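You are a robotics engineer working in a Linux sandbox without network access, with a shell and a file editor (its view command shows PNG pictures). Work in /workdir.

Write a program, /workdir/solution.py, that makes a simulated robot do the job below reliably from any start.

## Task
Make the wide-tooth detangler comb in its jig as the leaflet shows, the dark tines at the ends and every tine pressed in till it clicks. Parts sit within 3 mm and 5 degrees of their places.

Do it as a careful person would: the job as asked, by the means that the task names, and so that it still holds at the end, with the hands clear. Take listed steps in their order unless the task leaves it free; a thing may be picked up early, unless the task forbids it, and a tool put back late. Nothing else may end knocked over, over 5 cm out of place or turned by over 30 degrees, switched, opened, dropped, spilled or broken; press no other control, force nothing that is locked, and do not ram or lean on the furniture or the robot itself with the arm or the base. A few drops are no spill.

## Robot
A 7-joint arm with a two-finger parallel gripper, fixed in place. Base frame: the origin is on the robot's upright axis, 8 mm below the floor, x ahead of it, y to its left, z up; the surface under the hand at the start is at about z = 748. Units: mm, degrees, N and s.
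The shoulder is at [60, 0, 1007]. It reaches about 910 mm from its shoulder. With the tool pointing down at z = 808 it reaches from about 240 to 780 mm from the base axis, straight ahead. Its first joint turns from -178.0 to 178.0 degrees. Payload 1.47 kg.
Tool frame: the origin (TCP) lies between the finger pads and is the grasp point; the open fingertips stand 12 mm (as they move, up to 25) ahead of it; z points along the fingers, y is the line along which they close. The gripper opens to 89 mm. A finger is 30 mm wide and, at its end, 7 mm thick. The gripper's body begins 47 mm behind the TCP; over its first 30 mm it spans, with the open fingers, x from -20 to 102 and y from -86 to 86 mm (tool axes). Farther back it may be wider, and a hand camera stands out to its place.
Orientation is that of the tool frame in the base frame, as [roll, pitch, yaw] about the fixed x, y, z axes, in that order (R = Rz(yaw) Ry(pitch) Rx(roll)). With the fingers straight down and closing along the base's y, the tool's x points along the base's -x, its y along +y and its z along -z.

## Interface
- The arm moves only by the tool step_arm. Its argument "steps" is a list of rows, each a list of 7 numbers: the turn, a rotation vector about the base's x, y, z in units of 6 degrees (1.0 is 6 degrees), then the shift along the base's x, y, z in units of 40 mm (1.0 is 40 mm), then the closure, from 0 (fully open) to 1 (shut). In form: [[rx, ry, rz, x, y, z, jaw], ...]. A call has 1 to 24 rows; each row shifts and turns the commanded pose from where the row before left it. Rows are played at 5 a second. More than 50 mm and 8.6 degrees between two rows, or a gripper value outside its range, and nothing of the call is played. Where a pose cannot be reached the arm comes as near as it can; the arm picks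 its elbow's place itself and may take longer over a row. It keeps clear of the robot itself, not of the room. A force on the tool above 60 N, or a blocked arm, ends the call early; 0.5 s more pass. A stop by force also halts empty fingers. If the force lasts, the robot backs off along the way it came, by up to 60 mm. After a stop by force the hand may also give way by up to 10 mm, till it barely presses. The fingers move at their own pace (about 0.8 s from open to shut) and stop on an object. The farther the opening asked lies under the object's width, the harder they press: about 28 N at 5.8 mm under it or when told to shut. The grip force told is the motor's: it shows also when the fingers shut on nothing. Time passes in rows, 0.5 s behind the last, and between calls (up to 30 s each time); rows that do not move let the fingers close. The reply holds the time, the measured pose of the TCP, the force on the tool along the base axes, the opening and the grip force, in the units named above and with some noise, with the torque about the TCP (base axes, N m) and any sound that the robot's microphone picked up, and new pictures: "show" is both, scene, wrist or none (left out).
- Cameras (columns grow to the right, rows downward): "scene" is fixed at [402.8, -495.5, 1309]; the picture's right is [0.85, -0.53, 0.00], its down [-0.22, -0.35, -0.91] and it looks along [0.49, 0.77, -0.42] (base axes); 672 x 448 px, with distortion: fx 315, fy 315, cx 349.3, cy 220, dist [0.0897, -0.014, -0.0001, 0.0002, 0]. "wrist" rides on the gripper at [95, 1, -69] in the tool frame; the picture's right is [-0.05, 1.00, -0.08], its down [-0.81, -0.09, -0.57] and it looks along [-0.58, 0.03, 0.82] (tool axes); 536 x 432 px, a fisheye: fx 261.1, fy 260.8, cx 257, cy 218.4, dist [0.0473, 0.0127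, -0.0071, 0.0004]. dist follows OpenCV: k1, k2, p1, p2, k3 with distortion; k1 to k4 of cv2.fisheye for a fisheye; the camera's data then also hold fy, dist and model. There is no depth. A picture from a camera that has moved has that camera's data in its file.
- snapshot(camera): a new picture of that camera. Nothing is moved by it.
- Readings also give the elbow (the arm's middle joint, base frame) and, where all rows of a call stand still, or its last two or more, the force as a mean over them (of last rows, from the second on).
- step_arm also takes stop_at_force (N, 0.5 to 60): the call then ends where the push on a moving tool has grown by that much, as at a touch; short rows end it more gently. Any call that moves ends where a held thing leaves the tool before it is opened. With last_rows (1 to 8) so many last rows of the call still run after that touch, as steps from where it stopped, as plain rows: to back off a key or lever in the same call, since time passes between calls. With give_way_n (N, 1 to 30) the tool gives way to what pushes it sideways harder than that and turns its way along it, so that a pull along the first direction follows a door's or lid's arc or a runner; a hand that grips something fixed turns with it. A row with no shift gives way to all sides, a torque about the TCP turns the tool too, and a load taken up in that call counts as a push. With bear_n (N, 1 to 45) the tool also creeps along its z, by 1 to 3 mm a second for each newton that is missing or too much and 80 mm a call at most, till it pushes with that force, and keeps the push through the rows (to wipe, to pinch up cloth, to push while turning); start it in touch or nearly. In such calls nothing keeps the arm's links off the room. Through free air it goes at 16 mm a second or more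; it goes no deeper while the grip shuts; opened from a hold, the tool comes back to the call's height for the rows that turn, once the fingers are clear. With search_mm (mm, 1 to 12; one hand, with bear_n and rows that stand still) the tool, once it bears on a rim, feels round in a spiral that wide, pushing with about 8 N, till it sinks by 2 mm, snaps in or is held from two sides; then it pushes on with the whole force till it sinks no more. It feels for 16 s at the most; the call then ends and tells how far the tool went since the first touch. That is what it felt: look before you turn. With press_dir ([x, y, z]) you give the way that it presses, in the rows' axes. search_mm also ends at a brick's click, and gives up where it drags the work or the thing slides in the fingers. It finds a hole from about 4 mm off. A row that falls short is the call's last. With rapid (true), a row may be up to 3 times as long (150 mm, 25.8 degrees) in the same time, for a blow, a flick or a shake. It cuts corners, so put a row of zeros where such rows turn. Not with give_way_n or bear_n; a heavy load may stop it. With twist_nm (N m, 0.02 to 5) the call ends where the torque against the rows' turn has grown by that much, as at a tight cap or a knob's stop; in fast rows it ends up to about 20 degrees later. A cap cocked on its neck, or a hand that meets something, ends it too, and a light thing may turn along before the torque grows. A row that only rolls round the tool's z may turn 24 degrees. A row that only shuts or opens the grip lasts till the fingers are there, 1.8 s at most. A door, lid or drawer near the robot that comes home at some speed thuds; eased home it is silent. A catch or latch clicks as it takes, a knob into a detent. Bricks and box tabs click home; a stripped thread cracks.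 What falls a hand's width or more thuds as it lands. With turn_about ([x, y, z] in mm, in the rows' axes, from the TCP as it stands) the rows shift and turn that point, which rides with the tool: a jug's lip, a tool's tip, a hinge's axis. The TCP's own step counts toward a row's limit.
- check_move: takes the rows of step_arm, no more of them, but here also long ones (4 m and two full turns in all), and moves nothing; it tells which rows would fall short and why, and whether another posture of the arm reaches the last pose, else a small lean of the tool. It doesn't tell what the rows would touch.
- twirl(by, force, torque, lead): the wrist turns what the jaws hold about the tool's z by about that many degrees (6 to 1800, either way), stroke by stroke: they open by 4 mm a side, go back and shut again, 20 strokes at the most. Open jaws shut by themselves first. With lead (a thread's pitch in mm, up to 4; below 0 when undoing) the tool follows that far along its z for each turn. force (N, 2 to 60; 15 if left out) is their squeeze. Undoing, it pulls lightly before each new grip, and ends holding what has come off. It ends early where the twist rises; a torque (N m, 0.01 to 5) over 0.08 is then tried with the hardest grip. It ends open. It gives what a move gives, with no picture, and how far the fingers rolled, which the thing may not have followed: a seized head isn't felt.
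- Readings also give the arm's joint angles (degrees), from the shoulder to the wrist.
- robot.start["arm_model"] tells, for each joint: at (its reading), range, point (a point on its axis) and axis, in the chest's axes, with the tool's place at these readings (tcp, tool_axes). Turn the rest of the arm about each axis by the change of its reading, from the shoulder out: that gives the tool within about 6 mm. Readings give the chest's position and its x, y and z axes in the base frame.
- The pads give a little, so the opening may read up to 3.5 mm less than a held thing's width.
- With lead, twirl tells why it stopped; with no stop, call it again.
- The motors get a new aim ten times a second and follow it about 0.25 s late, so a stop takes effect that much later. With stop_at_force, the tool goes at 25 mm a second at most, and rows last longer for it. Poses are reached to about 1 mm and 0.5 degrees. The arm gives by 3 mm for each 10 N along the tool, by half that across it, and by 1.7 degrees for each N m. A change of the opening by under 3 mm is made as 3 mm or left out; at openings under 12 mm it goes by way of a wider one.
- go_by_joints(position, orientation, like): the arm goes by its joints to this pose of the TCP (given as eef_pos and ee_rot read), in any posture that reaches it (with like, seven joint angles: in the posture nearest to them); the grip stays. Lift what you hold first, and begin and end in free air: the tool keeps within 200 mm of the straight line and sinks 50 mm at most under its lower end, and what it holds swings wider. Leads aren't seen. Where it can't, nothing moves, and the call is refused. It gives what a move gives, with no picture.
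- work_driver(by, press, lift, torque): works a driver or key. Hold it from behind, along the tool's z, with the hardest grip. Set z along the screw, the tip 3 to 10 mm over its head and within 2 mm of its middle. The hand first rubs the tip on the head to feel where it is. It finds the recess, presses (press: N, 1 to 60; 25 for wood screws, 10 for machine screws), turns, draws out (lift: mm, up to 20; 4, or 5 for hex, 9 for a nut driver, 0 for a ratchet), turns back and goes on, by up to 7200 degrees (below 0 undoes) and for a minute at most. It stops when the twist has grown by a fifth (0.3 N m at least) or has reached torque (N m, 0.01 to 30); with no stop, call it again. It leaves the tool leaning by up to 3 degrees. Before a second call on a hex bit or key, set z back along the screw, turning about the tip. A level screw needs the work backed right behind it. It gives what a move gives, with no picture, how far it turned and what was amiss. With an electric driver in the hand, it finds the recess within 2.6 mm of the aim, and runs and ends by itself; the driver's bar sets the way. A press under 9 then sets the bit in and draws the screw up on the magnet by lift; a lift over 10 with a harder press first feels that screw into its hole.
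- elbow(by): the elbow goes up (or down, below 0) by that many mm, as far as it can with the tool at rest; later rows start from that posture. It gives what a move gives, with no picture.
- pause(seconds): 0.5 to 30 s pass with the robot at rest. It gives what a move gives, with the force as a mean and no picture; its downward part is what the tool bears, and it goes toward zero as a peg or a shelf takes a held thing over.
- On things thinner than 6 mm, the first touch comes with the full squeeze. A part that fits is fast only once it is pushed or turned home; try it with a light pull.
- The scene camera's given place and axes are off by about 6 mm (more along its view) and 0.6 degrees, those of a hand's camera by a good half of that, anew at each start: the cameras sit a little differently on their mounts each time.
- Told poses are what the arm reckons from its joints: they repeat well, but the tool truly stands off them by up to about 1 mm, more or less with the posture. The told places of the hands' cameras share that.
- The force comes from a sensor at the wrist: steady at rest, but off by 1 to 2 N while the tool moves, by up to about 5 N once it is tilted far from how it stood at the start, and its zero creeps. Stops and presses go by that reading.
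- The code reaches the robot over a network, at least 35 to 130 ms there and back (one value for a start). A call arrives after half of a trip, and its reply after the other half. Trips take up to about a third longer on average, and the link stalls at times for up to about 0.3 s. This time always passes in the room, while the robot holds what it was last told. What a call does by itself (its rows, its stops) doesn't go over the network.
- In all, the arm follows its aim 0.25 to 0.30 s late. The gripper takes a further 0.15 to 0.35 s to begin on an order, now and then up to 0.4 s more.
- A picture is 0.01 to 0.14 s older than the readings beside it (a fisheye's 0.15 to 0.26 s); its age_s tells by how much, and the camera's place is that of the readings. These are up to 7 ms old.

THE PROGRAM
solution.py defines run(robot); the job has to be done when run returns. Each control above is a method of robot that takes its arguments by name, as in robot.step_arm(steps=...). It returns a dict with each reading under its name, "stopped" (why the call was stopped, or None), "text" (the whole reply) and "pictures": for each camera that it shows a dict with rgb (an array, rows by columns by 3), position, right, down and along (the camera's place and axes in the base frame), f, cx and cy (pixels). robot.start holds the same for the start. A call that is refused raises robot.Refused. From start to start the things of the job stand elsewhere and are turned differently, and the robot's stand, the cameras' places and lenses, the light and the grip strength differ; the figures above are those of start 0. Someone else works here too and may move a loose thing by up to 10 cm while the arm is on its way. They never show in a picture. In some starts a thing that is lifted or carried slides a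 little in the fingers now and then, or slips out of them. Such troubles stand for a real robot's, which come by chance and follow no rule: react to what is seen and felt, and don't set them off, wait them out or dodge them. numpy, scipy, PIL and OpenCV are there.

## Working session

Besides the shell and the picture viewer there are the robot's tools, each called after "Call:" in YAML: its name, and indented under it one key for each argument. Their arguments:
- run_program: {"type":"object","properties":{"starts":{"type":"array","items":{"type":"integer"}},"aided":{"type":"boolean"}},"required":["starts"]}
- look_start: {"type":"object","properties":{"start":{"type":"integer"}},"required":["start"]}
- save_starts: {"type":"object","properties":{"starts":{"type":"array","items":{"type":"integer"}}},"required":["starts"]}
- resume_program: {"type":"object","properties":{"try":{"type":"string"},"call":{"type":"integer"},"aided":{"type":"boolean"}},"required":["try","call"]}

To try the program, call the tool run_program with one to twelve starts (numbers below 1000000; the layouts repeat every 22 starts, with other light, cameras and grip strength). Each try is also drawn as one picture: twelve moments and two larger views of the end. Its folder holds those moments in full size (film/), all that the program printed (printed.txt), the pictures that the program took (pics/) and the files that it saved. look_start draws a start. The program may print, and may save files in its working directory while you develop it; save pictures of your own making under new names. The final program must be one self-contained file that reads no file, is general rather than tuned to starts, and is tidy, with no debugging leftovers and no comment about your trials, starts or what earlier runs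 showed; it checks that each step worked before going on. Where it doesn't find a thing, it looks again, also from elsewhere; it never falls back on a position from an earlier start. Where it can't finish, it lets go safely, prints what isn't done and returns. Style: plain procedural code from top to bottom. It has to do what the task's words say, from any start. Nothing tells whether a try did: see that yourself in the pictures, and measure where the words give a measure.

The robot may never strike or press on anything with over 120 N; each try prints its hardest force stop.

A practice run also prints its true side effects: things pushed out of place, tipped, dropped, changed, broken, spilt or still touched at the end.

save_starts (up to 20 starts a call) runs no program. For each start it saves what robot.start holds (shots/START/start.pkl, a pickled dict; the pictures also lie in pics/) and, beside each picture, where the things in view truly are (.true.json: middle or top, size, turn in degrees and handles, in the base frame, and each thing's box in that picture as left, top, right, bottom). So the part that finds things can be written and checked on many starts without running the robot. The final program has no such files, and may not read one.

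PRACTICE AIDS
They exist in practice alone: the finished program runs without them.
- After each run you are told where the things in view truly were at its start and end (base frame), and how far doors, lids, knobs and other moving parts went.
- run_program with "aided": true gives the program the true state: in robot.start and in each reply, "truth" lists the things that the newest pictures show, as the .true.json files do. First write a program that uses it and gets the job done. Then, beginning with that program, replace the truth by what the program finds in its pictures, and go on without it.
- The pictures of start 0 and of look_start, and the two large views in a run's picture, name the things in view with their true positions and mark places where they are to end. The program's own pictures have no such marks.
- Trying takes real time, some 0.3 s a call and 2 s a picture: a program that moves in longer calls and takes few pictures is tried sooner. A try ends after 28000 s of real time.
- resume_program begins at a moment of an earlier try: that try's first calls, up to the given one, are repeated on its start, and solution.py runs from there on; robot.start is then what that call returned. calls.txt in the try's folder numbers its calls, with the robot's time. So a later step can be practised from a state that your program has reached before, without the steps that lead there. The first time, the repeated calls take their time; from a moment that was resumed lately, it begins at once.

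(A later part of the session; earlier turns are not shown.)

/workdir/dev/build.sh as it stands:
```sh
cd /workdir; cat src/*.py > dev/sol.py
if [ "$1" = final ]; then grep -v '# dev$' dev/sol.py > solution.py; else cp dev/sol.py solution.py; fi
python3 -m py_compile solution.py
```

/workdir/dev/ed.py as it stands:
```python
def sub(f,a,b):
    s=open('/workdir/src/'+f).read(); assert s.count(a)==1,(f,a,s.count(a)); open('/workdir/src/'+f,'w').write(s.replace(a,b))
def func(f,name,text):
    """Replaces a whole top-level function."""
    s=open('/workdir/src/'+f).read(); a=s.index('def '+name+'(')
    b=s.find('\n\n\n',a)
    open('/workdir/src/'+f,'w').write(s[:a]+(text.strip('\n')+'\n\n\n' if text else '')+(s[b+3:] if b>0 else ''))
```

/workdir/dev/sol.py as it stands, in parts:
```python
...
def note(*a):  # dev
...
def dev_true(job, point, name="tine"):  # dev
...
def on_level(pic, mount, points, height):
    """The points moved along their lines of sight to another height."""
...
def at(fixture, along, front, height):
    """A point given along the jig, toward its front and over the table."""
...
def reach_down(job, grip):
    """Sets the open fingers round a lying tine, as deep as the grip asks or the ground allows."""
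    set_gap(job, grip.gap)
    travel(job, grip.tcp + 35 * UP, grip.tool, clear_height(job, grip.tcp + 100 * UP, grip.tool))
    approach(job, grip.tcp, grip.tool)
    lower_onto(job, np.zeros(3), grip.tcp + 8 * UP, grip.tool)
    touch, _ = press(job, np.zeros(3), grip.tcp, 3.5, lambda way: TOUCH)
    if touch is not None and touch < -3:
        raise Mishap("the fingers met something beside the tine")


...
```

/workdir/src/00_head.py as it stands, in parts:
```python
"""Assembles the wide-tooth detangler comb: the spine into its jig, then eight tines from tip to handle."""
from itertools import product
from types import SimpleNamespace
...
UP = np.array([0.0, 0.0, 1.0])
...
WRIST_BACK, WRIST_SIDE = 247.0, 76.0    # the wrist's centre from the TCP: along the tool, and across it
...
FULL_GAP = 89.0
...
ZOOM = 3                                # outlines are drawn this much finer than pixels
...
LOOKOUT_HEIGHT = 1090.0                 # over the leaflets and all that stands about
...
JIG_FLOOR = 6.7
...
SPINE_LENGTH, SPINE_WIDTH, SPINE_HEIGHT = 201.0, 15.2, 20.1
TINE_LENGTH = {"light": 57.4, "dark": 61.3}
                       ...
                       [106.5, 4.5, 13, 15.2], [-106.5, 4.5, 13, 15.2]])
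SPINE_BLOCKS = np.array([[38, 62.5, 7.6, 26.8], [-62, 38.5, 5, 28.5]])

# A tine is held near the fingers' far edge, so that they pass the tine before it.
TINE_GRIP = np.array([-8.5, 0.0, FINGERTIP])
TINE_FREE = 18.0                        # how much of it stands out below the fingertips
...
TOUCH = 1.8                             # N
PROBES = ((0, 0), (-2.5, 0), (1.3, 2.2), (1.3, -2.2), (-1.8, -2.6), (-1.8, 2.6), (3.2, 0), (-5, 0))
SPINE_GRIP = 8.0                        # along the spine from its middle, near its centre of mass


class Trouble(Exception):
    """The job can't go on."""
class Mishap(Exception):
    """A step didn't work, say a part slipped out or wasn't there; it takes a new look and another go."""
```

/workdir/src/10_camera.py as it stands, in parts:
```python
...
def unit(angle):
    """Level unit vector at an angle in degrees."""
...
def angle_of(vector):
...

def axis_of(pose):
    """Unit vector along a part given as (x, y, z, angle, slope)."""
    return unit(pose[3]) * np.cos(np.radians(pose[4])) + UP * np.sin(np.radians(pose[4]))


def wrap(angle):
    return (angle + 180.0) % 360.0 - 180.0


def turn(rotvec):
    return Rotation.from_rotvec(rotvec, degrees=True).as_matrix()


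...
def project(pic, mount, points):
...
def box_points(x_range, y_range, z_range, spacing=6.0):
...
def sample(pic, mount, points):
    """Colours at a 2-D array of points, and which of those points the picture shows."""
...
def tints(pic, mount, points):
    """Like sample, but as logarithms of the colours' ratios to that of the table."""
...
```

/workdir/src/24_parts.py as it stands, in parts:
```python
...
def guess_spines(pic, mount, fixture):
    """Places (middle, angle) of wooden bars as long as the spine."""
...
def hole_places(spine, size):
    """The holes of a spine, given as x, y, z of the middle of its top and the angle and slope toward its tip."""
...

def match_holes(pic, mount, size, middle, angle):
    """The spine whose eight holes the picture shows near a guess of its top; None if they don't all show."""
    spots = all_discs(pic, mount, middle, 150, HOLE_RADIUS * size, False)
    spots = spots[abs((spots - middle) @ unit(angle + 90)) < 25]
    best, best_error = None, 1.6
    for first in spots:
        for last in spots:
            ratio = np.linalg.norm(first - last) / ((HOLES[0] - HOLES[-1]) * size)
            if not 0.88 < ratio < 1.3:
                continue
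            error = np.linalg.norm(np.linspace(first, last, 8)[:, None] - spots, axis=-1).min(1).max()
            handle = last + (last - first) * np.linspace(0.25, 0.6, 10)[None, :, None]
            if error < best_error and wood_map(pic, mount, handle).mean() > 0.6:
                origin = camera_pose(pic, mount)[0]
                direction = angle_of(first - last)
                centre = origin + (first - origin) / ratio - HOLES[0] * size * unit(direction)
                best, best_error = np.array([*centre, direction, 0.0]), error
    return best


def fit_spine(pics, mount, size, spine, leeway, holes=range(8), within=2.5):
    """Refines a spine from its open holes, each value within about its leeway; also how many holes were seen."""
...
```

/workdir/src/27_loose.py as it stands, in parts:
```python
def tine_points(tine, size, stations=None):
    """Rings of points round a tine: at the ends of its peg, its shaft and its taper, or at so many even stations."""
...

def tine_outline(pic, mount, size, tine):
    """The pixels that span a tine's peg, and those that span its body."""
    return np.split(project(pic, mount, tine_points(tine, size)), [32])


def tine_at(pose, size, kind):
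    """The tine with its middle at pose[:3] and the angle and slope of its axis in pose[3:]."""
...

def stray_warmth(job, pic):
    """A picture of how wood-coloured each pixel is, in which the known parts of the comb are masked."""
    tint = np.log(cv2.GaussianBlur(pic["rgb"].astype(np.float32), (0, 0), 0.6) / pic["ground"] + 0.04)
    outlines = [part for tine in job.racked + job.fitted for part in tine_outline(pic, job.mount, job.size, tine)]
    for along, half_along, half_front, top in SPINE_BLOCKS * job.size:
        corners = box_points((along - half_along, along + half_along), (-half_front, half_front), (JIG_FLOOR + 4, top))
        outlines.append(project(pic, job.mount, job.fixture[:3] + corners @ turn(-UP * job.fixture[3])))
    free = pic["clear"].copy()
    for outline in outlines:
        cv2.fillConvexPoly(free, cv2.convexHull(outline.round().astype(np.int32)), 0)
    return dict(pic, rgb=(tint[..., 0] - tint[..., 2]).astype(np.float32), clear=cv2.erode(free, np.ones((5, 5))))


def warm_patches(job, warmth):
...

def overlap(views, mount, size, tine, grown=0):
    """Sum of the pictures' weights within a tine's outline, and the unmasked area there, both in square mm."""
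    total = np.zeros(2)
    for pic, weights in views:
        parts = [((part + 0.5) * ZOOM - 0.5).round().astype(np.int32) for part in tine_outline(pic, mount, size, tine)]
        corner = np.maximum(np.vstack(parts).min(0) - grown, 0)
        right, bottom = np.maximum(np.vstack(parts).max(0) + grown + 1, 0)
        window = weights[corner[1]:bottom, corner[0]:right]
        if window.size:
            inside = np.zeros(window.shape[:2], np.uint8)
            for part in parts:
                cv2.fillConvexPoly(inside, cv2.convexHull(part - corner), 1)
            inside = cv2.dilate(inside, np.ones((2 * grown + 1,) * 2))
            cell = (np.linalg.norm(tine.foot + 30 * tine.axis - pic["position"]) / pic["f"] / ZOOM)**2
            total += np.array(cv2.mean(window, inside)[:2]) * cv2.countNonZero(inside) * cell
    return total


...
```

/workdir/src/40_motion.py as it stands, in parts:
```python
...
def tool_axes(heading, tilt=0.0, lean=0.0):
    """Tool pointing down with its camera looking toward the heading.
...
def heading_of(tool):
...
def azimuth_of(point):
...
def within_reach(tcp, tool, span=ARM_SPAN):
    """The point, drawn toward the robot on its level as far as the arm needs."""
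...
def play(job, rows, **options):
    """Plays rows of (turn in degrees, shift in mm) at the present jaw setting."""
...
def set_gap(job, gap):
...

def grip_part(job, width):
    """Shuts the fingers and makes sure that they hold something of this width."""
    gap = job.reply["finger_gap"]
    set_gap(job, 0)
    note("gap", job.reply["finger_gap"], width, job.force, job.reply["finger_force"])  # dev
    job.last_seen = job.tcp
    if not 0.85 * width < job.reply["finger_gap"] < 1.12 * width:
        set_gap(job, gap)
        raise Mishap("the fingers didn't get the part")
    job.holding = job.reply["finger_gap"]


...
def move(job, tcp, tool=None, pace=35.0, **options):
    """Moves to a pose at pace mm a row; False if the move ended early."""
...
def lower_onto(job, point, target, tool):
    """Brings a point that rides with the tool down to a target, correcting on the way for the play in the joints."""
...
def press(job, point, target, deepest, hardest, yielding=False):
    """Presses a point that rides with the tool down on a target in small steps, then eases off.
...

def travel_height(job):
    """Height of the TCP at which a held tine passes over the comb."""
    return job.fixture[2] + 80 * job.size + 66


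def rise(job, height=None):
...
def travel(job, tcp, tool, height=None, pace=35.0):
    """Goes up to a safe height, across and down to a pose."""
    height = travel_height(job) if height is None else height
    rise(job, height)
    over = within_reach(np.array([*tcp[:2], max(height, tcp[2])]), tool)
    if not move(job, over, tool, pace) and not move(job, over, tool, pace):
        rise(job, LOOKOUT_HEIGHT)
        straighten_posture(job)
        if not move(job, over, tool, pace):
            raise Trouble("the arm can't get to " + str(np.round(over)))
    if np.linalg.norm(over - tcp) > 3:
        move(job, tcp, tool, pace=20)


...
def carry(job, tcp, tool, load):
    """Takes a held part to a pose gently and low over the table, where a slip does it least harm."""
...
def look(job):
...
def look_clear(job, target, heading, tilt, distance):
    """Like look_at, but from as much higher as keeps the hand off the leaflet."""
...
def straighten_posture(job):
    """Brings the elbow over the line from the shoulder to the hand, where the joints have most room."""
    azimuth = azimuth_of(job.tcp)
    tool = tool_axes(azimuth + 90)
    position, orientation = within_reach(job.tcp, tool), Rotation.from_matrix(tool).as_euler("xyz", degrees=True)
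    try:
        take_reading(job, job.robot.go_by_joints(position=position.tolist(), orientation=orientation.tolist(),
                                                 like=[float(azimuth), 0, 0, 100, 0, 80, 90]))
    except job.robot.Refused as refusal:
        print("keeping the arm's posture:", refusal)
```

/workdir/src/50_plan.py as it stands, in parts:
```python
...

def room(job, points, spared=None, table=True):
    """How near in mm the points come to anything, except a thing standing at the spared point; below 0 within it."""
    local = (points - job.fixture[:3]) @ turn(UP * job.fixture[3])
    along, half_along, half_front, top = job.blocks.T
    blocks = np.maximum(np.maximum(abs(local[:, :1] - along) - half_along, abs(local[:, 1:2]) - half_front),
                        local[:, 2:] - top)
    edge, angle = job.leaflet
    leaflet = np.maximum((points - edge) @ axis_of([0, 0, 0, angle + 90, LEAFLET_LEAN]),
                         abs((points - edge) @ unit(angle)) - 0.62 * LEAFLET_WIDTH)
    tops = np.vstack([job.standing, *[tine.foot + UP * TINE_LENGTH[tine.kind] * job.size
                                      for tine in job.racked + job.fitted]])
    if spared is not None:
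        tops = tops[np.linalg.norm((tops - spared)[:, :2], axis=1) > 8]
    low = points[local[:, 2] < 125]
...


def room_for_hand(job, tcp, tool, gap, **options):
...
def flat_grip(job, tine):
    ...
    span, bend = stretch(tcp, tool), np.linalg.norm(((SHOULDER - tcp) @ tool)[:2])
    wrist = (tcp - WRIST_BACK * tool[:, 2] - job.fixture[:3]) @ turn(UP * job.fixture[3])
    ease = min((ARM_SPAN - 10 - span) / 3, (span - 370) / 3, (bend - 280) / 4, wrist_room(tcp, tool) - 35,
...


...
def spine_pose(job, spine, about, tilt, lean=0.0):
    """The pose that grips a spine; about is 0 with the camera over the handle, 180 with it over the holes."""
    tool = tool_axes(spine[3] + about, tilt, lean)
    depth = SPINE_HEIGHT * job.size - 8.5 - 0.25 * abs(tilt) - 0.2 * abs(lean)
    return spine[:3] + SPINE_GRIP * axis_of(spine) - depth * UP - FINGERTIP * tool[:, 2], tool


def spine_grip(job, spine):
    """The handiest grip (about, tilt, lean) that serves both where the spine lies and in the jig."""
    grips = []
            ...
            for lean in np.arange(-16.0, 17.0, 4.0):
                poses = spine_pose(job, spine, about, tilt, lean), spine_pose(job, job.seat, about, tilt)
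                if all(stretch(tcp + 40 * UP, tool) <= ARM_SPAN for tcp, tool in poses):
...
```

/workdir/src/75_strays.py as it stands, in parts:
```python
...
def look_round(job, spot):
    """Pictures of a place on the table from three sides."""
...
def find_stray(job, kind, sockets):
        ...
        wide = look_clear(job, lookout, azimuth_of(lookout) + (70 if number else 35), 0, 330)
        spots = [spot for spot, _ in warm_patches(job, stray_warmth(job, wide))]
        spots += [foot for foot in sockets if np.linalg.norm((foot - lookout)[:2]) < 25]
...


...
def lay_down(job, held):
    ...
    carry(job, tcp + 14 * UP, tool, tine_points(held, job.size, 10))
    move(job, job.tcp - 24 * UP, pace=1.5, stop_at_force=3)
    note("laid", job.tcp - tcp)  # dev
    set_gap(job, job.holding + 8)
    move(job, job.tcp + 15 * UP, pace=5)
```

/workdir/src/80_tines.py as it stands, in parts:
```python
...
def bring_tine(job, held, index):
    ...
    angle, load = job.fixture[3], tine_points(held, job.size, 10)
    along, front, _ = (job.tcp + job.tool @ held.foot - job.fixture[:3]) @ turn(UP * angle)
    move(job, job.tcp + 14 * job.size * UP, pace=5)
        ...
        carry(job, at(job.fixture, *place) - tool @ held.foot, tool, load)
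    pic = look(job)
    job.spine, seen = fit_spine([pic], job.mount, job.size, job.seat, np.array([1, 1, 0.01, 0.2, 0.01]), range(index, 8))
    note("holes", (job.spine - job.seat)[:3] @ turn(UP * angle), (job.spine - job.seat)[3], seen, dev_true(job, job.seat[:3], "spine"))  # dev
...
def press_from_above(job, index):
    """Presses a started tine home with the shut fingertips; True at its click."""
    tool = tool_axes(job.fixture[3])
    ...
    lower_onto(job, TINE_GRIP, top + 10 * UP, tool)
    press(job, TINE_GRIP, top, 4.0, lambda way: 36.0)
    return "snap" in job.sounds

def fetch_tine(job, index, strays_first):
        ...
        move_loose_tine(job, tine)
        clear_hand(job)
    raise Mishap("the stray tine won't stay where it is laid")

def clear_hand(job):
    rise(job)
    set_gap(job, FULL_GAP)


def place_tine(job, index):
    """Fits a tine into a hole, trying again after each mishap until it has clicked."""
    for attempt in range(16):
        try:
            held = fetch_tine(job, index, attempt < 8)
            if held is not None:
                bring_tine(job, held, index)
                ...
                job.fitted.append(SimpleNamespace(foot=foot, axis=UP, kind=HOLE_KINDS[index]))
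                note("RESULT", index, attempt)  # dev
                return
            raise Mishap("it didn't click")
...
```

```bash
cd /workdir && cat > src/70_spine.py <<'E'
# ---------------------------------------------------------------- the spine

def spine_in(job, pic):
    """The spine as this picture shows it with its holes up, or None."""
    for middle, angle in guess_spines(pic, job.mount, job.fixture):
        top = on_level(pic, job.mount, middle, job.fixture[2] + SPINE_HEIGHT * job.size)
        spine = match_holes(pic, job.mount, job.size, top, angle)
        if spine is not None:
            spine, seen = fit_spine([pic], job.mount, job.size, spine, np.array([5, 5, 3, 5, 0.3]))
            if seen >= 6 and spine[2] > top[2] - 6:
                return spine
    return None


def find_spine(job, pics):
    """Looks closely wherever the pictures hint at the spine, then round about; also tells if its holes are up."""
    tried, lookouts = [], ((0, 120), (-250, 120), (250, 120), (0, 280), (0, -60))
    wider = (look_clear(job, at(job.fixture, along, front, 0), job.fixture[3], -12, 400) for along, front in lookouts)
    for pic in chain(pics, wider):
        for middle, angle in guess_spines(pic, job.mount, job.fixture):
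            visits = sum(np.linalg.norm(middle - earlier) < 50 for earlier in tried)
            if visits > 2 or jig_coordinates(job, middle)[1] < -170:
                continue
            tried.append(middle)
            heading = azimuth_of(middle) + 20 + (angle - azimuth_of(middle) - 20 + 60 * visits) % 180
            spine = spine_in(job, look_clear(job, middle, heading, -8, 270))
            if spine is not None:
                return spine, True
            spine = fit_fallen_spine(job, [stray_warmth(job, view) for view in look_round(job, middle)], middle, angle)
            if spine is not None:
                upright = spine_in(job, look_clear(job, spine[:3], heading, -16, 230))
                return (spine, False) if upright is None else (upright, True)
    raise Trouble("the spine wasn't found")


def take_spine(job, spine, holes_up, goal):
    """Grips the spine in a way that also suits the goal; returns how it is held."""
    about, tilt, lean = spine_grip(job, spine, goal)
    tcp, tool = spine_pose(job, spine, about, tilt, lean)
    set_gap(job, 50)
    travel(job, within_reach(tcp + 70 * UP, tool), tool)
    if holes_up:
        raised = max(0.0, spine[2] - job.fixture[2] - SPINE_HEIGHT * job.size - 2)
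        spine, seen = fit_spine([look(job)], job.mount, job.size, spine, np.array([2, 2, 0.5, 2, 0.1]) + raised / 3)
        note("over spine", spine, seen, dev_true(job, spine[:3], "spine"))  # dev
        if seen < 4:
            raise Mishap("it has moved")
    set_gap(job, 32 if holes_up else 38)
    tcp, tool = spine_pose(job, spine, about, tilt, lean)
    tcp = tcp + UP * next((lift for lift in range(6) if room_for_hand(job, tcp + lift * UP, tool, 38) > 1), 6)
    move(job, tcp + 25 * UP, tool, pace=15)
    if not move(job, tcp, tool, pace=5, stop_at_force=6) and job.tcp[2] > tcp[2] + 4:
        raise Mishap("something was in the fingers' way")
    grip_part(job, SPINE_WIDTH * job.size, (SPINE_WIDTH if holes_up else SPINE_HEIGHT + 2) * job.size)
    tcp, tool = spine_pose(job, goal, about, tilt)
    return SimpleNamespace(middle=(goal[:3] - tcp) @ tool, axis=axis_of(goal) @ tool, tool=tool,
                           load=(spine_points(goal, job.size) - tcp) @ tool)


def measure_held_spine(job, held):
    """Corrects how the spine is held from its holes; puts it down again if they aren't about where they belong."""
    pic, axis = look(job), job.tool @ held.axis
    spine = np.array([*(job.tcp + job.tool @ held.middle), angle_of(axis), np.degrees(np.arcsin(axis[2]))])
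    first = spine  # dev
    for within in (6.0, 2.0):
        spine, seen = fit_spine([pic], job.mount, job.size, spine, np.array([2, 2, 1, 0.5, 1]), within=within)
    note("held spine", (spine - first)[:3] @ turn(UP * first[3]), (spine - first)[3:], seen, dark_holes(pic, job.mount, job.size, spine), dev_true(job, spine[:3] - 9.2 * job.size * UP, "spine"))  # dev
    if seen < 2 or dark_holes(pic, job.mount, job.size, spine) < 6:
        put_down(job)
        raise Mishap("it sat badly in the fingers")
    held.middle, held.axis = (spine[:3] - job.tcp) @ job.tool, axis_of(spine) @ job.tool


def bring_spine(job, held):
    """Carries the held spine to the side of the jig; a big turn is made over the free table in front of it."""
    along, front, _ = jig_coordinates(job, job.tcp)
    swing = wrap(heading_of(job.tool) - heading_of(held.tool))
    unturned = turn(UP * swing) @ held.tool
    stops = [(along, max(front, 185), unturned)] if abs(along) > 170 else []
    if stops or abs(swing) > 20:
        stops += [(0, 150, unturned), (0, 150, held.tool)]
    stops.append((0, 50 if stops or front > 0 else -50, held.tool))
    move(job, job.tcp + 5 * UP, pace=2.5)
    for along, front, tool in stops:
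        place = at(job.fixture, along, front, SPINE_HEIGHT * job.size + 6)
        carry(job, within_reach(place - tool @ held.middle, tool), tool, held.load)


def seat_spine(job, held):
    """Lowers the held spine between the rails and the end stops, feeling for where it fits, and lets go."""
    axis = held.tool @ held.axis
    tool = turn(np.degrees(np.cross(axis, axis_of(job.seat)))) @ held.tool
    carry(job, job.seat[:3] + 14 * UP - tool @ held.middle, tool, held.load)
    shifts, tries = (0, 0.6, -0.6, 1.2, -1.2, 0.3, -0.3, 1.8, -1.8), [0, 0]
    while max(tries) < len(shifts):
        target = job.seat[:3] + turn(UP * job.seat[3]) @ [shifts[tries[0]], shifts[tries[1]], 0]
        lower_onto(job, held.middle, target + 11 * UP, tool)
        move(job, job.tcp - 20 * UP, pace=1.5, stop_at_force=5)
        proud = (job.tcp + job.tool @ held.middle - target)[2]
        note("spine down", proud, job.force, tries)  # dev
        if proud < SEAT_LEEWAY[2]:
            break
        tries[0 if proud > 6.5 else 1] += 1
    set_gap(job, 32)


def roll_spine(job, spine):
    """Gives a spine whose holes aren't up a quarter turn about its length, on the free table and always the same way.

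    The hand can lean only half that far, so it lets go while moving on, and the spine tips over.
    """
    azimuth = azimuth_of(at(job.fixture, 0, 130, 0))
    way = unit(azimuth + 100)
    goal = np.array([*(at(job.fixture, 0, 130, SPINE_HEIGHT * job.size) - 45 * way), azimuth + 190, 0.0])
    if abs(wrap(spine[3] - goal[3])) > 90:
        spine = spine * [1, 1, 1, 1, -1] + [0, 0, 0, 180, 0]
    held = take_spine(job, spine, False, goal)
    move(job, job.tcp + 8 * UP, pace=2.5)
    carry(job, goal[:3] + 10 * UP - held.tool @ held.middle, held.tool, held.load)
    edge = held.middle + (way * job.holding / 2 - UP * SPINE_HEIGHT * job.size) @ held.tool
    tool, place = turn(45 * unit(goal[3])) @ held.tool, np.array([*goal[:2], job.fixture[2]])
    move(job, place + 10 * UP - tool @ edge, tool, pace=5)
    press(job, edge, place, 4.0, lambda way: TOUCH)
    note("rolling", job.reply["joint angles"], job.reply["elbow"])  # dev
    job.jaw, job.holding = 1 - (job.holding + 4) / FULL_GAP, 0.0
    play(job, [(np.zeros(3), 19 * way)] * 5)


def is_seated(job, spine):
    off = (spine[:3] - job.seat[:3]) @ turn(UP * job.seat[3])
    note("spine off", off, wrap(spine[3] - job.seat[3]), spine[4])  # dev
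    return np.all(abs(off) < SEAT_LEEWAY) and abs(wrap(spine[3] - job.seat[3])) < 1.2


def place_spine(job, pics):
    """Gets the spine into the jig, going by a new look after each step until it is seen to sit there."""
    for _ in range(16):
        spine, holes_up = find_spine(job, pics)
        if holes_up and is_seated(job, spine):
            job.spine = spine
            job.blocks = np.vstack([job.blocks, SPINE_BLOCKS * job.size])
            note("RESULT spine")  # dev
            return
        try:
            if holes_up:
                held = take_spine(job, spine, True, job.seat)
                measure_held_spine(job, held)
                bring_spine(job, held)
                measure_held_spine(job, held)
                seat_spine(job, held)
            else:
                roll_spine(job, spine)
        except Mishap as mishap:
            print("spine:", mishap)
            note("MISHAP", mishap, jig_coordinates(job, job.tcp).round())  # dev
        clear_hand(job)
        pics = [look(job)]
    raise Trouble("the spine wouldn't go into the jig")


E
python3 - <<'E'
import sys; sys.path.insert(0,'dev')
from ed import *
sub('00_head.py','from itertools import product','from itertools import chain, product')
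sub('00_head.py','''near its centre of mass
''','''near its centre of mass
SEAT_LEEWAY = (2.4, 1.6, 3.2)           # how far off its place a seated spine may seem: along, across, in height
''')
sub('40_motion.py','''def grip_part(job, width):
    """Shuts the fingers and makes sure that they hold something of this width."""''','''def grip_part(job, width, widest=None):
    """Shuts the fingers and makes sure that they hold something of this width, or from that up to the widest."""''')
sub('40_motion.py','< 1.12 * width:','< 1.12 * (widest or width):')
sub('40_motion.py','''def travel_height(job):''','''def put_down(job):
    """Lowers the held part until it touches, and lets go."""
    move(job, job.tcp - 30 * UP, pace=1.5, stop_at_force=3)
    set_gap(job, job.holding + 8)
    move(job, job.tcp + 15 * UP, pace=5)


def travel_height(job):''')
sub('75_strays.py','''    move(job, job.tcp - 24 * UP, pace=1.5, stop_at_force=3)
    note("laid", job.tcp - tcp)  # dev
    set_gap(job, job.holding + 8)
    move(job, job.tcp + 15 * UP, pace=5)
''','''    put_down(job)
''')
sub('50_plan.py','''def room(job, points''','''def jig_coordinates(job, points):
    return (points - job.fixture[:3]) @ turn(UP * job.fixture[3])


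def room(job, points''')
sub('50_plan.py','''    local = (points - job.fixture[:3]) @ turn(UP * job.fixture[3])
''','''    local = jig_coordinates(job, points)
''')
sub('50_plan.py','(tcp - WRIST_BACK * tool[:, 2] - job.fixture[:3]) @ turn(UP * job.fixture[3])','jig_coordinates(job, tcp - WRIST_BACK * tool[:, 2])')
sub('80_tines.py','(job.tcp + job.tool @ held.foot - job.fixture[:3]) @ turn(UP * angle)','jig_coordinates(job, job.tcp + job.tool @ held.foot)')
sub('50_plan.py','''def spine_grip(job, spine):
    """The handiest grip (about, tilt, lean) that serves both where the spine lies and in the jig."""''','''def spine_grip(job, spine, goal):
    """The handiest grip (about, tilt, lean) that serves both where the spine lies and at its goal."""''')
sub('50_plan.py','spine_pose(job, job.seat, about, tilt)','spine_pose(job, goal, about, tilt)')
sub('50_plan.py','''    tool = tool_axes(spine[3] + about, tilt, lean)
''','''    tool = frame_of(spine) @ tool_axes(about, tilt, lean)
''')
sub('10_camera.py','''def axis_of(pose):
    """Unit vector along a part given as (x, y, z, angle, slope)."""
    return unit(pose[3]) * np.cos(np.radians(pose[4])) + UP * np.sin(np.radians(pose[4]))
''','''def axis_of(pose):
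    """Unit vector along a part given as (x, y, z, angle, slope)."""
    return unit(pose[3]) * np.cos(np.radians(pose[4])) + UP * np.sin(np.radians(pose[4]))


def frame_of(pose):
    return turn(UP * pose[3]) @ turn([0, -pose[4], 0])


def end_for_end(pose):
    return pose * [1, 1, 1, 1, -1] + [0, 0, 0, 180, 0]
''')
sub('70_spine.py','spine * [1, 1, 1, 1, -1] + [0, 0, 0, 180, 0]','end_for_end(spine)')
sub('24_parts.py','''def match_holes(''','''def spine_points(spine, size):
    return spine[:3] + box_points((-SPINE_LENGTH / 2, SPINE_LENGTH / 2), (-9, 9), (-SPINE_HEIGHT, 0), 9) * size @ frame_of(spine).T


def dark_holes(pic, mount, size, spine):
    """How many of the holes show darker than the wood on both sides of them."""
    holes = hole_places(spine, size)
    half = (holes[0] - holes[1]) / 2
    before, inside, beyond = tints(pic, mount, np.array([holes - half, holes, holes + half]))[0][..., 0]
    return np.sum(np.minimum(before, beyond) - inside > 0.2)


def match_holes(''')
s=open('src/27_loose.py').read()
a=s.index('def overlap(')
s=s[:a]+'''def weighted_views(maps, level):
    """For each warmth picture, weights that count wood of this warmth for a part and all else against it."""
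    weights = [np.dstack([np.clip(2 * pic["rgb"] / level - 1, -1, 1) * pic["clear"], pic["clear"]]) for pic in maps]
    return [(pic, cv2.resize(weight, None, fx=ZOOM, fy=ZOOM)) for pic, weight in zip(maps, weights)]


def overlap(views, mount, solids, grown=0):
    """Sum of the pictures' weights within the outline of convex solids, and the unmasked area there, in square mm."""
    total = np.zeros(2)
    for pic, weights in views:
        parts = [((project(pic, mount, solid) + 0.5) * ZOOM - 0.5).round().astype(np.int32) for solid in solids]
        corner = np.maximum(np.vstack(parts).min(0) - grown, 0)
        right, bottom = np.maximum(np.vstack(parts).max(0) + grown + 1, 0)
        window = weights[corner[1]:bottom, corner[0]:right]
        if window.size:
            inside = np.zeros(window.shape[:2], np.uint8)
            for part in parts:
                cv2.fillConvexPoly(inside, cv2.convexHull(part - corner), 1)
            inside = cv2.dilate(inside, np.ones((2 * grown + 1,) * 2))
            cell = (np.linalg.norm(solids[-1].mean(0) - pic["position"]) / pic["f"] / ZOOM)**2
            total += np.array(cv2.mean(window, inside)[:2]) * cv2.countNonZero(inside) * cell
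    return total


def stands_out(views, mount, solids):
    """Whether the pictures show wood within the solids' outline and none round it."""
    inner, outer = (overlap(views, mount, solids, grown) for grown in (0, 4 * ZOOM))
    contrast = inner[0] / (inner[1] + 40) - (outer[0] - inner[0]) / (outer[1] - inner[1] + 40)
    note("contrast", contrast, inner.round())  # dev
    return contrast > 1.0 and inner[0] > 0.3 * inner[1] + 40


def refined(misfit, pose, *scales):
    """The pose near a guess with the least misfit, searched at each of these scales in turn."""
    for scale in scales:
        simplex = pose + scale * np.vstack([np.zeros(5), np.diag([1, 1, 1, 2, 3])])
        pose = minimize(misfit, pose, method="Nelder-Mead",
                        options=dict(initial_simplex=simplex, xatol=0.15, fatol=1, maxfev=250)).x
    return pose


def fit_tine(job, maps, point, level, kind, sockets):
    """The lying, leaning or standing tine that a patch in the first of the warmth pictures is; None if it isn't one.

    Sockets are the places of a tine's foot in the empty holes where it may stand.
    """
    views = weighted_views(maps, level)

    def misfit(pose):
        solids = tine_solids(tine_at(pose, job.size, kind), job.size)
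        sunk = max(0.0, job.fixture[2] - np.vstack(solids)[:, 2].min())
        return 2.0 * (pose[2] - job.fixture[2]) + 30 * sunk - overlap(views, job.mount, solids)[0]

    slopes = ((0, 5), (0, 12), (0, 19), (0, 32), (-25, 15), (25, 15), (-55, 25), (60, 27), (85, 30))
    guesses = [min((np.array([*on_level(maps[0], job.mount, point, job.fixture[2] + height), angle, slope])
                    for angle in range(0, 360, 12)), key=misfit) for slope, height in slopes]
    guesses += [np.array([*(foot + UP * TINE_LENGTH[kind] * job.size / 2), 0, 90])
                for foot in sockets if np.linalg.norm((foot - point)[:2]) < 50]
    pose = min((refined(misfit, guess, 4) for guess in guesses), key=misfit)
    pose = min((refined(misfit, way, 2, 0.7) for way in (pose, end_for_end(pose))), key=misfit)
    tine = tine_at(pose, job.size, kind)
    note("fit tine", kind, jig_coordinates(job, pose[:3]), pose[3:] - [job.fixture[3], 0], "level", level, dev_true(job, pose[:3]))  # dev
    return tine if stands_out(views, job.mount, tine_solids(tine, job.size)) else None


def fit_fallen_spine(job, maps, middle, angle):
    """A spine on its side or back near a guess, given like an upright one in its place; None if it isn't there."""
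    line = middle + unit(angle) * np.arange(-80.0, 80.0, 4.0)[None, :, None]
    views = weighted_views(maps, max(0.2, np.percentile([sample(pic, job.mount, line)[0] for pic in maps], 80)))
    corners = box_points((-SPINE_LENGTH / 2, SPINE_LENGTH / 2), (-SPINE_HEIGHT / 2, SPINE_HEIGHT / 2),
                         (-SPINE_HEIGHT + 1, -SPINE_HEIGHT + SPINE_WIDTH - 1), SPINE_LENGTH + 1) * job.size

    def solids(pose):
        return [pose[:3] + corners @ frame_of(pose).T]

    guess = np.array([*(middle + 10 * UP), angle, 0.0])
    spine = refined(lambda pose: -overlap(views, job.mount, solids(pose))[0], guess, 6, 4, 1.5)
    note("fallen", jig_coordinates(job, spine[:3]), spine[3:], dev_true(job, spine[:3] - (SPINE_HEIGHT - SPINE_WIDTH / 2) * job.size * UP, "spine"))  # dev
    return spine if stands_out(views, job.mount, solids(spine)) else None


'''
open('src/27_loose.py','w').write(s)
func('27_loose.py','tine_outline','''
def tine_solids(tine, size):
    """The points that span a tine's peg, and those that span its body."""
    return np.split(tine_points(tine, size), [32])
''')
func('27_loose.py','stray_warmth','''
def stray_warmth(job, pic):
    """A picture of how wood-coloured each pixel is, in which the known parts of the comb are masked."""
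    tint = np.log(cv2.GaussianBlur(pic["rgb"].astype(np.float32), (0, 0), 0.6) / pic["ground"] + 0.04)
    solids = [solid for tine in job.racked + job.fitted for solid in tine_solids(tine, job.size)]
    for along, half_along, half_front, top in [] if job.spine is None else SPINE_BLOCKS * job.size:
        corners = box_points((along - half_along, along + half_along), (-half_front, half_front), (JIG_FLOOR + 4, top))
        solids.append(job.fixture[:3] + corners @ turn(-UP * job.fixture[3]))
    free = pic["clear"].copy()
    for solid in solids:
        cv2.fillConvexPoly(free, cv2.convexHull(project(pic, job.mount, solid).round().astype(np.int32)), 0)
    return dict(pic, rgb=(tint[..., 0] - tint[..., 2]).astype(np.float32), clear=cv2.erode(free, np.ones((5, 5))))
''')
func('80_tines.py','clear_hand','')
open('src/40_motion.py','a').write('''def clear_hand(job):
    """Lifts the empty hand off the work, opens it, and raises the elbow again if it has sunk to one side."""
    rise(job)
    set_gap(job, FULL_GAP)
    if abs(job.reply["joint angles"][2]) > 45:
        note("STRAIGHTEN", job.reply["joint angles"])  # dev
        straighten_posture(job)
        note("   to", job.reply["joint angles"])  # dev


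''')
sub('40_motion.py','''        rise(job, LOOKOUT_HEIGHT)
        straighten_posture(job)
''','''        straighten_posture(job)
''')
sub('40_motion.py','''    azimuth = azimuth_of(job.tcp)
    tool = tool_axes(azimuth + 90)''','''    rise(job, LOOKOUT_HEIGHT)
    azimuth = azimuth_of(job.tcp)
    tool = tool_axes(azimuth + 90)''')
sub('80_tines.py','''                note("RESULT", index, attempt)  # dev
''','''                note("RESULT", index, attempt, job.reply["joint angles"])  # dev
                if attempt:
                    clear_hand(job)
''')
sub('80_tines.py','''    pic = look(job)
    job.spine, seen''','''    if job.reply["finger_gap"] < job.holding - 0.8:
        held.foot = held.foot - TINE_FREE * held.axis
        lay_down(job, held)
        raise Mishap("it slid in the fingers")
    pic = look(job)
    job.spine, seen''')
sub('80_tines.py','''    press(job, TINE_GRIP, top, 4.0, lambda way: 36.0)
    return "snap" in job.sounds''','''    touch, _ = press(job, TINE_GRIP, top, 4.0, lambda way: 36.0)
    return "snap" in job.sounds or touch is not None and abs(touch) < 1.5''')
sub('80_tines.py','True at its click."""','True at its click, or if it is felt to be home already."""')
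E
sh dev/build.sh; tail -30 src/40_motion.py
cat > dev/x_spine.py <<'E'
def experiment(job):
    job.spine=None; job.holding=0.0
    clear_hand(job)
    try: place_spine(job,[look(job)])
    except Trouble as t: print("TROUBLE",t)
E
python3 dev/exp.py dev/x_spine.py runs/020_start10/p044.pkl
```

```text
    tcp = tcp + unit(azimuth_of(tcp)) * max(0.0, 250 - np.linalg.norm((tcp - SHOULDER)[:2]))
    tcp[2] = max(tcp[2], travel_height(job))
    tcp[2] = clear_height(job, tcp, tool)
    travel(job, within_reach(tcp, tool), tool, tcp[2])
    return look(job)


def straighten_posture(job):
    """Brings the elbow over the line from the shoulder to the hand, where the joints have most room."""
    rise(job, LOOKOUT_HEIGHT)
    azimuth = azimuth_of(job.tcp)
    tool = tool_axes(azimuth + 90)
    position, orientation = within_reach(job.tcp, tool), Rotation.from_matrix(tool).as_euler("xyz", degrees=True)
    try:
        take_reading(job, job.robot.go_by_joints(position=position.tolist(), orientation=orientation.tolist(),
                                                 like=[float(azimuth), 0, 0, 100, 0, 80, 90]))
    except job.robot.Refused as refusal:
        print("keeping the arm's posture:", refusal)


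def clear_hand(job):
    """Lifts the empty hand off the work, opens it, and raises the elbow again if it has sunk to one side."""
    rise(job)
    set_gap(job, FULL_GAP)
    if abs(job.reply["joint angles"][2]) > 45:
        note("STRAIGHTEN", job.reply["joint angles"])  # dev
        straighten_posture(job)
        note("   to", job.reply["joint angles"])  # dev
```

Call:
resume_program:
  try: "020_start10"
  call: 52
  aided: true

```text
start 10: the program ran to its end; ended at 295 s after 120 calls; force stops 0; side effects: none; picture: runs/024_start10/film.png
truly, at the start (base frame, mm): comb spine middle [592.0, 177.0, 760.0], turned 101.0 degrees; end tine middle [633.0, -127.0, 787.0], turned -105.0 degrees; comb tine middle [651.0, 282.0, 785.0], turned -105.0 degrees; comb tine middle [693.0, 271.0, 785.0], turned -105.0 degrees; comb tine middle [777.0, 248.0, 785.0], turned -105.0 degrees; comb tine middle [549.0, -105.0, 785.0], turned -105.0 degrees; comb tine middle [591.0, -116.0, 785.0], turned -105.0 degrees; comb tine middle [735.0, 259.0, 785.0], turned -105.0 degrees; end tine middle [675.0, -138.0, 787.0], turned -105.0 degrees; stirring rod middle [168.0, 421.0, 941.0], turned -50.0 degrees; utensil pot middle [154.0, 438.0, 898.0], turned -50.0 degrees; dial middle [78.0, 337.0, 906.0], turned to 0.0 degrees (shut 0.0, open 355.0)
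truly, at the end (base frame, mm): comb spine middle [663.0, 71.0, 768.0], turned -105.0 degrees; end tine middle [633.0, -127.0, 787.0], turned -105.0 degrees; comb tine middle [651.0, 282.0, 785.0], turned -105.0 degrees; comb tine middle [693.0, 271.0, 785.0], turned -105.0 degrees; comb tine middle [777.0, 248.0, 785.0], turned -105.0 degrees; comb tine middle [549.0, -105.0, 785.0], turned -105.0 degrees; comb tine middle [591.0, -116.0, 785.0], turned -105.0 degrees; comb tine middle [735.0, 259.0, 785.0], turned -105.0 degrees; end tine middle [675.0, -138.0, 787.0], turned -105.0 degrees; comb leaflet middle [924.0, 56.0, 889.0], turned -101.0 degrees; jojoba roller bottle middle [464.0, -192.0, 779.0], turned -118.0 degrees; lavender roller bottle middle [557.0, -244.0, 779.0], turned -104.0 degrees; rosehip roller bottle middle [634.0, -307.0, 779.0], turned -129.0 degrees
truly, parts that move: dial turns from 0 (shut) to 355 (open) degrees: 0 at the start, 0 to 0 on the way, 0 at the end
```

```bash
cd /workdir && cut -c1-190 runs/024_start10/log.txt | grep -v "   press"; cat runs/024_start10/printed.txt
```

```text
[13] fallen [-44.3   33.23  27.23] [175.57  -3.59] ('true', array([-0.63,  1.45,  2.27]), 89, -4.0)
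[13] contrast 1.49 [ 9672. 15483.]
[15] spine grip (14.124043527809143, 0, -4.0, 0.0)
[22] gap 21.6 16.47 [ 0.01 -0.35  0.07] 23.1
[23] carry [-42. 111.  44.] 64
[35]    eased [-0.45  0.23  0.01] -2.76 0.0
[35] rolling [63.2, 30.7, -41.2, 127.6, -46.2, 36.4, 42.1] [173.0, 148.1, 1239.0]
[51] fallen [-15.83 114.26  17.15] [31.15 -0.83] ('true', array([0.2 , 1.06, 4.36]), 90, 31.0)
[51] contrast 1.4 [ 8854. 14718.]
[53] spine grip (8.533446251137775, 0, 0.0, 0.0)
[61] gap 21.6 16.47 [-0.01 -0.31  0.42] 22.8
[62] carry [-41. 109.  43.] 64
[76]    eased [ 0.08 -0.24  1.06] -0.28 0.0
[76] rolling [159.5, -39.6, -128.3, 120.0, -80.9, 77.9, 57.2] [272.9, -36.0, 1211.9]
[79] STRAIGHTEN [158.1, -35.9, -107.4, 114.1, -69.0, 95.8, 53.4]
[81]    to [31.9, -0.8, -11.8, 97.6, -0.1, 83.3, 90.2]
[84] spine off [ -5.14 128.2   -6.89] 130.33 -0.03
[84] spine grip (9.12002395954255, 0, 0.0, 0.0)
[88] over spine [ 537.78   98.29  770.2  -154.29   -0.04] 8 ('true', array([ -0.51,  -0.54, -10.2 ]), 0, 26.0)
[92] gap 16.5 16.47 [ 0.17 -0.37  0.4 ] 23.0
[93] held spine [ 1.4   0.51 -1.17] [0.28 0.79] 4 8 ('true', array([-1.95, -0.26,  1.46]), 0, 26.0)
[94] carry [ -4. 155.  40.] 72
[97] carry [  7. 149.  40.] 72
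[100] carry [ 7. 49. 40.] 72
[104] held spine [-1.14 -0.43  0.76] [-0.27 -0.27] 5 8 ('true', array([-0.75, -0.39,  1.08]), 0, -105.0)
[104] carry [ 8. -0. 55.] 56
[113] spine down 1.17 [-0.3  0.2  1. ] [0, 0]
[120] spine off [-0.07 -0.11  1.53] 0.03 -0.06
[120] RESULT spine
```

```bash
cd /workdir && cat > dev/t_st.py <<'E'
import sys,re,glob,pickle,os
os.chdir('/tmp'); exec(open('/workdir/dev/sol.py').read()); os.chdir('/workdir')
from scipy.cluster.hierarchy import fclusterdata
for d in sorted(glob.glob('runs/0[12][180]_*')):
    f=sorted(glob.glob(d+'/p0*.pkl'))
    if len(f)<10: continue
    pic,j=pickle.load(open(f[9],'rb')); job=SimpleNamespace(**j)
    if not hasattr(job,'standing'): continue
    L=jig_coordinates(job,job.standing)
    if len(L)<2: print(d,L); continue
    c=fclusterdata(L[:,:2],12,criterion='distance')
    print(d[5:],[(tuple(int(x) for x in L[c==k,:2].mean(0)),int((c==k).sum())) for k in set(c) if abs(L[c==k,0]).min()<330 and -150<L[c==k,1].mean()<300])
E
python3 dev/t_st.py
```

```text
010_start0 [((63, 81), 3), ((4, 115), 1), ((29, 100), 1), ((-281, -56), 9), ((-311, 138), 18), ((-320, 63), 12)]
010_start1 [((-47, 104), 14), ((-293, -67), 3), ((-276, -55), 7), ((-296, 95), 32)]
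010_start9 [((-56, 165), 1), ((-53, 183), 1), ((-275, 134), 31), ((-307, -64), 10), ((-323, 21), 21), ((134, -137), 1)]
011_start1 [((-47, 104), 14), ((-281, -60), 10), ((-296, 96), 32), ((300, 151), 1)]
011_start2 [((-55, 99), 16), ((-352, 117), 46), ((-334, 58), 17)]
011_start3 [((-52, 32), 24), ((7, 34), 1), ((-244, -2), 11), ((-329, 18), 20)]
011_start4 [((-275, 39), 22), ((-300, -56), 5), ((245, 14), 91)]
011_start5 [((-298, 116), 32), ((-304, -31), 17), ((41, -125), 2), ((18, -124), 2), ((19, -140), 1), ((52, 116), 2), ((-24, 93), 2), ((10, 104), 6)]
011_start9 [((-56, 165), 1), ((-53, 183), 1), ((-275, 133), 31), ((-306, -65), 9), ((-323, 19), 19)]
018_start10 [((7, 51), 3), ((98, 98), 2), ((30, 62), 3), ((64, 79), 7), ((125, 113), 1), ((-303, 122), 26), ((-328, 23), 18)]
018_start11 [((-245, 0), 3), ((-263, -7), 3), ((-54, -92), 48), ((38, -99), 3), ((72, -99), 7)]
018_start12 [((245, -31), 3), ((254, -8), 7), ((-262, 111), 29), ((-336, 21), 7), ((-296, 51), 5), ((-315, 57), 1)]
018_start13 [((-16, 194), 1), ((-19, 225), 1), ((-315, 120), 28), ((-320, -61), 12), ((-269, -17), 11)]
018_start14 [((-255, 103), 24), ((-329, 24), 23), ((63, 150), 1)]
018_start15 [((-213, 262), 23), ((-292, 23), 13), ((-343, 93), 40)]
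018_start16 [((-307, 51), 35), ((-284, -23), 22), ((-211, -145), 1)]
018_start6 [((-80, 125), 6), ((-289, -21), 17), ((-335, 138), 41)]
018_start7 [((18, -71), 14), ((-90, -64), 2), ((-54, -69), 10), ((-113, -62), 1), ((-277, 130), 31), ((-309, 9), 13)]
018_start8 [((-334, 62), 42), ((-319, -38), 13)]
020_start0 [((34, 97), 2), ((63, 81), 3), ((4, 115), 1), ((-282, -54), 11), ((-312, 138), 19), ((-320, 62), 10)]
020_start10 [((7, 51), 3), ((98, 98), 2), ((76, 85), 3), ((30, 62), 3), ((53, 73), 3), ((125, 113), 1), ((-302, 122), 24), ((-328, 21), 17)]
020_start16 [((-284, -23), 21), ((-307, 51), 33)]
020_start7 [((28, -72), 10), ((-110, -63), 2), ((-63, -67), 15), ((-277, 129), 29), ((-309, 12), 16)]
```

```bash
cd /workdir && python3 - <<'E'
import sys; sys.path.insert(0,'dev')
from ed import *
sub('70_spine.py','''        spine, holes_up = find_spine(job, pics)
''','''        spine, holes_up = find_spine(job, pics)
        job.standing = job.standing[np.any(abs((job.standing - spine[:3]) @ frame_of(spine))[:, :2] > [130, 45], axis=1)]
''')
sub('70_spine.py','''    set_gap(job, 50)
    travel(job, within_reach(tcp + 70''','''    clear_hand(job, 50)
    travel(job, within_reach(tcp + 70''')
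sub('75_strays.py','''    set_gap(job, grip.gap)
''','''    clear_hand(job, grip.gap)
''')
sub('40_motion.py','def clear_hand(job):','def clear_hand(job, gap=FULL_GAP):')
sub('40_motion.py','''    rise(job)
    set_gap(job, FULL_GAP)
''','''    rise(job)
    set_gap(job, gap)
''')
E
sh dev/build.sh; ls runs/024_start10; cat > dev/t_fall.py <<'E'
import sys,re,glob,pickle,os,time
os.chdir('/tmp'); exec(open('/workdir/dev/sol.py').read()); os.chdir('/workdir')
note=print
for d in sys.argv[1:]:
    fs=sorted(glob.glob(f'runs/{d}/p[0-9]*.pkl'))
    for m in re.finditer(r'\[(\d+)\] fallen',open(f'runs/{d}/log.txt').read()):
        k=fs.index(f'runs/{d}/p%03d.pkl'%int(m.group(1)))
        P=[pickle.load(open(f,'rb')) for f in fs[k-3:k+1]]; job=SimpleNamespace(**P[-1][1]); job.reply=dict(truth=P[-1][0]['truth'])
        pics=[p for p,_ in P]
        middle,angle=guess_spines(pics[0],job.mount,job.fixture)[0]
        t=time.time(); sp=fit_fallen_spine(job,[stray_warmth(job,p) for p in pics[1:]],middle,angle); print(time.time()-t,[(t['centre'],t['size']) for t in job.reply['truth'] if 'spine' in t['name']],job.fixture)
        cv2.imwrite('dev/v.png',np.vstack([np.hstack([p['rgb'][...,::-1] for p in pics[1:]]),np.hstack([cv2.cvtColor(np.clip(stray_warmth(job,p)['rgb']*300,0,255).astype(np.uint8),cv2.COLOR_GRAY2BGR) for p in pics[1:]])]))
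E
python3 dev/t_fall.py 024_start10
```

```text
calls.txt
film
film.png
log.txt
p003.pkl
p006.pkl
p008.pkl
p011.pkl
p013.pkl
p015.pkl
p039.pkl
p043.pkl
p045.pkl
p049.pkl
p051.pkl
p053.pkl
p082.pkl
p084.pkl
p088.pkl
p093.pkl
p104.pkl
p117.pkl
p120.pkl
pics
printed.txt
solution.py
fallen [-44.3   33.23  27.23] [175.57  -3.59] ('true', array([-0.63,  1.45,  2.27]), 89, -4.0)
contrast 1.494492429445367 [ 9672. 15483.]
0.5152192115783691 [([621.0, 36.0, 764.0], [218.0, 17.0, 24.0])] [663.1   71.42 748.04  75.36   1.08]
fallen [-15.53 113.87  16.92] [31.32 -1.46] ('true', array([0.68, 0.96, 4.59]), 90, 31.0)
contrast 1.388098199479399 [ 8725. 14708.]
0.34053564071655273 [([549.0, 84.0, 756.0], [218.0, 17.0, 24.0])] [663.1   71.42 748.04  75.36   1.08]
```

View /workdir/dev/v.png

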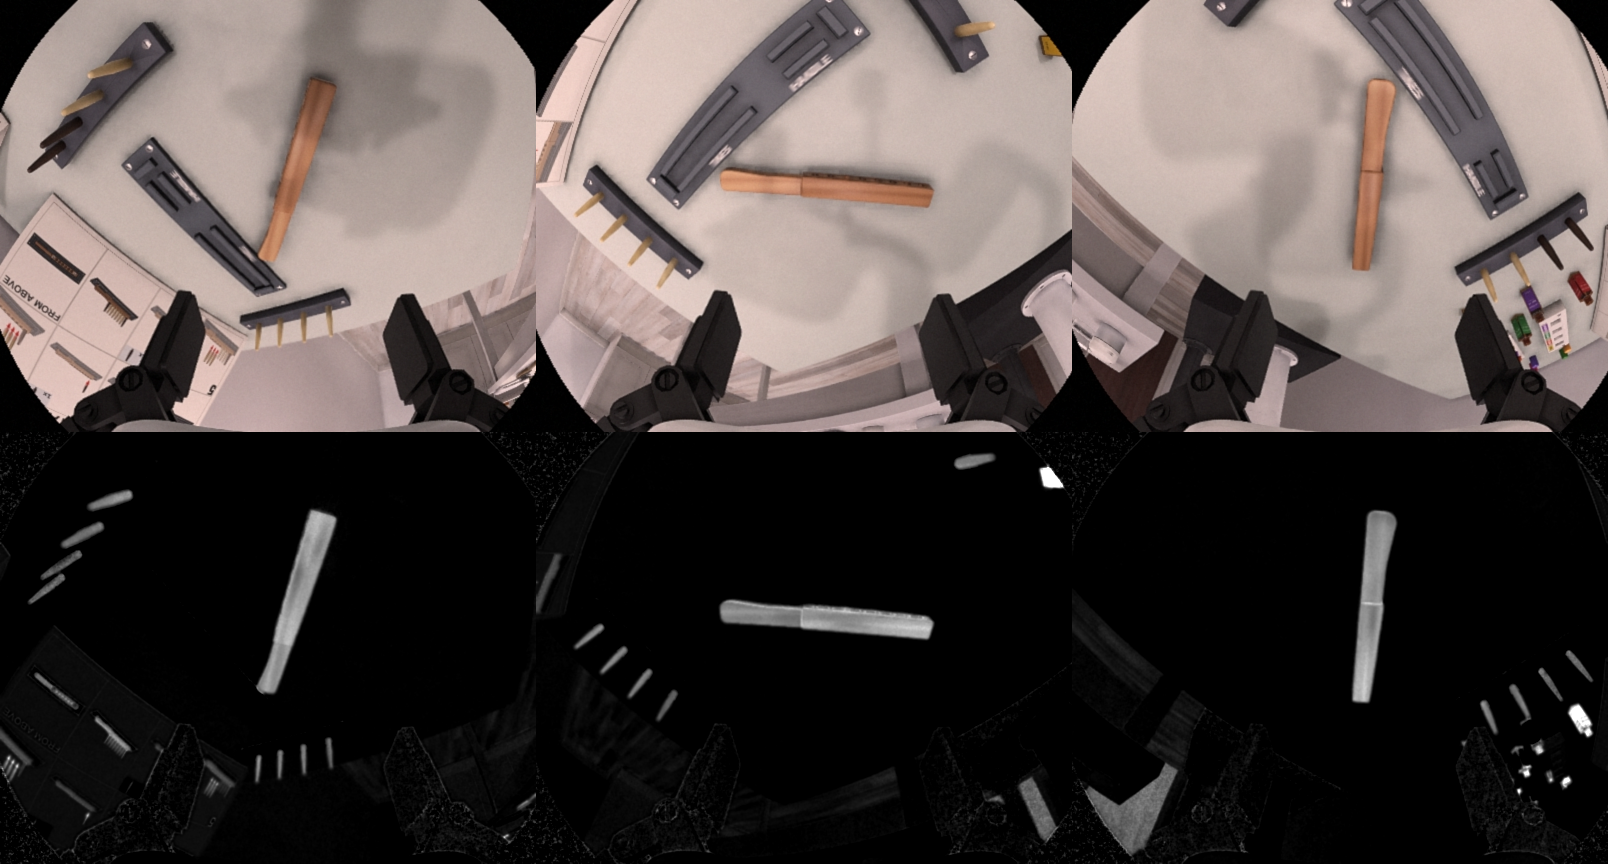

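```bash
cd /workdir && python3 - <<'E'
import sys; sys.path.insert(0,'dev')
from ed import *
func('27_loose.py','fit_fallen_spine','''
def fit_fallen_spine(job, maps, middle, angle):
    """A spine on its side or back near a guess, given like an upright one in its place; None if it isn't there."""
    line = middle + unit(angle) * np.arange(-80.0, 80.0, 4.0)[None, :, None]
    views = weighted_views(maps, max(0.2, np.percentile([sample(pic, job.mount, line)[0] for pic in maps], 70)))
    boxes = [box_points(*ranges, SPINE_LENGTH) * job.size for ranges in FALLEN_SPINE]

    def solids(pose):
        return [pose[:3] + box @ frame_of(pose).T for box in boxes]

    def misfit(pose):
        return -overlap(views, job.mount, solids(pose))[0]

    spine = refined(misfit, np.array([*middle, angle, 0.0]), 6, 3)
    spine = min((refined(misfit, way, 2, 0.7) for way in (spine, end_for_end(spine))), key=misfit)
    note("fallen", jig_coordinates(job, spine[:3]), spine[3:], dev_true(job, spine[:3], "spine"))  # dev
    if not stands_out(views, job.mount, solids(spine)):
        return None
    spine[2] = max(spine[2] - SPINE_WIDTH * job.size / 2, job.fixture[2]) + SPINE_HEIGHT * job.size
    return spine
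''')
sub('00_head.py','''[-62, 38.5, 5, 28.5]])
''','''[-62, 38.5, 5, 28.5]])
FALLEN_SPINE = (((-24, 100), (-9.5, 9.5), (-7, 7)), ((-99, -24), (-8, 8), (-4, 4)))   # its block and its handle
''')
E
sh dev/build.sh; python3 dev/t_fall.py 024_start10
```

```text
fallen [-44.51  34.04  15.4 ] [355.32   3.98] ('true', array([-1.36,  1.85,  0.57]), 89, -4.0)
contrast 1.3658914041318895 [11546. 16177.]
0.9008808135986328 [([621.0, 36.0, 764.0], [218.0, 17.0, 24.0])] [663.1   71.42 748.04  75.36   1.08]
fallen [-14.86 114.39   3.02] [211.95   3.46] ('true', array([0.85, 1.79, 4.94]), 90, 31.0)
contrast 1.3211162875685614 [10527. 14521.]
0.6375477313995361 [([549.0, 84.0, 756.0], [218.0, 17.0, 24.0])] [663.1   71.42 748.04  75.36   1.08]
```

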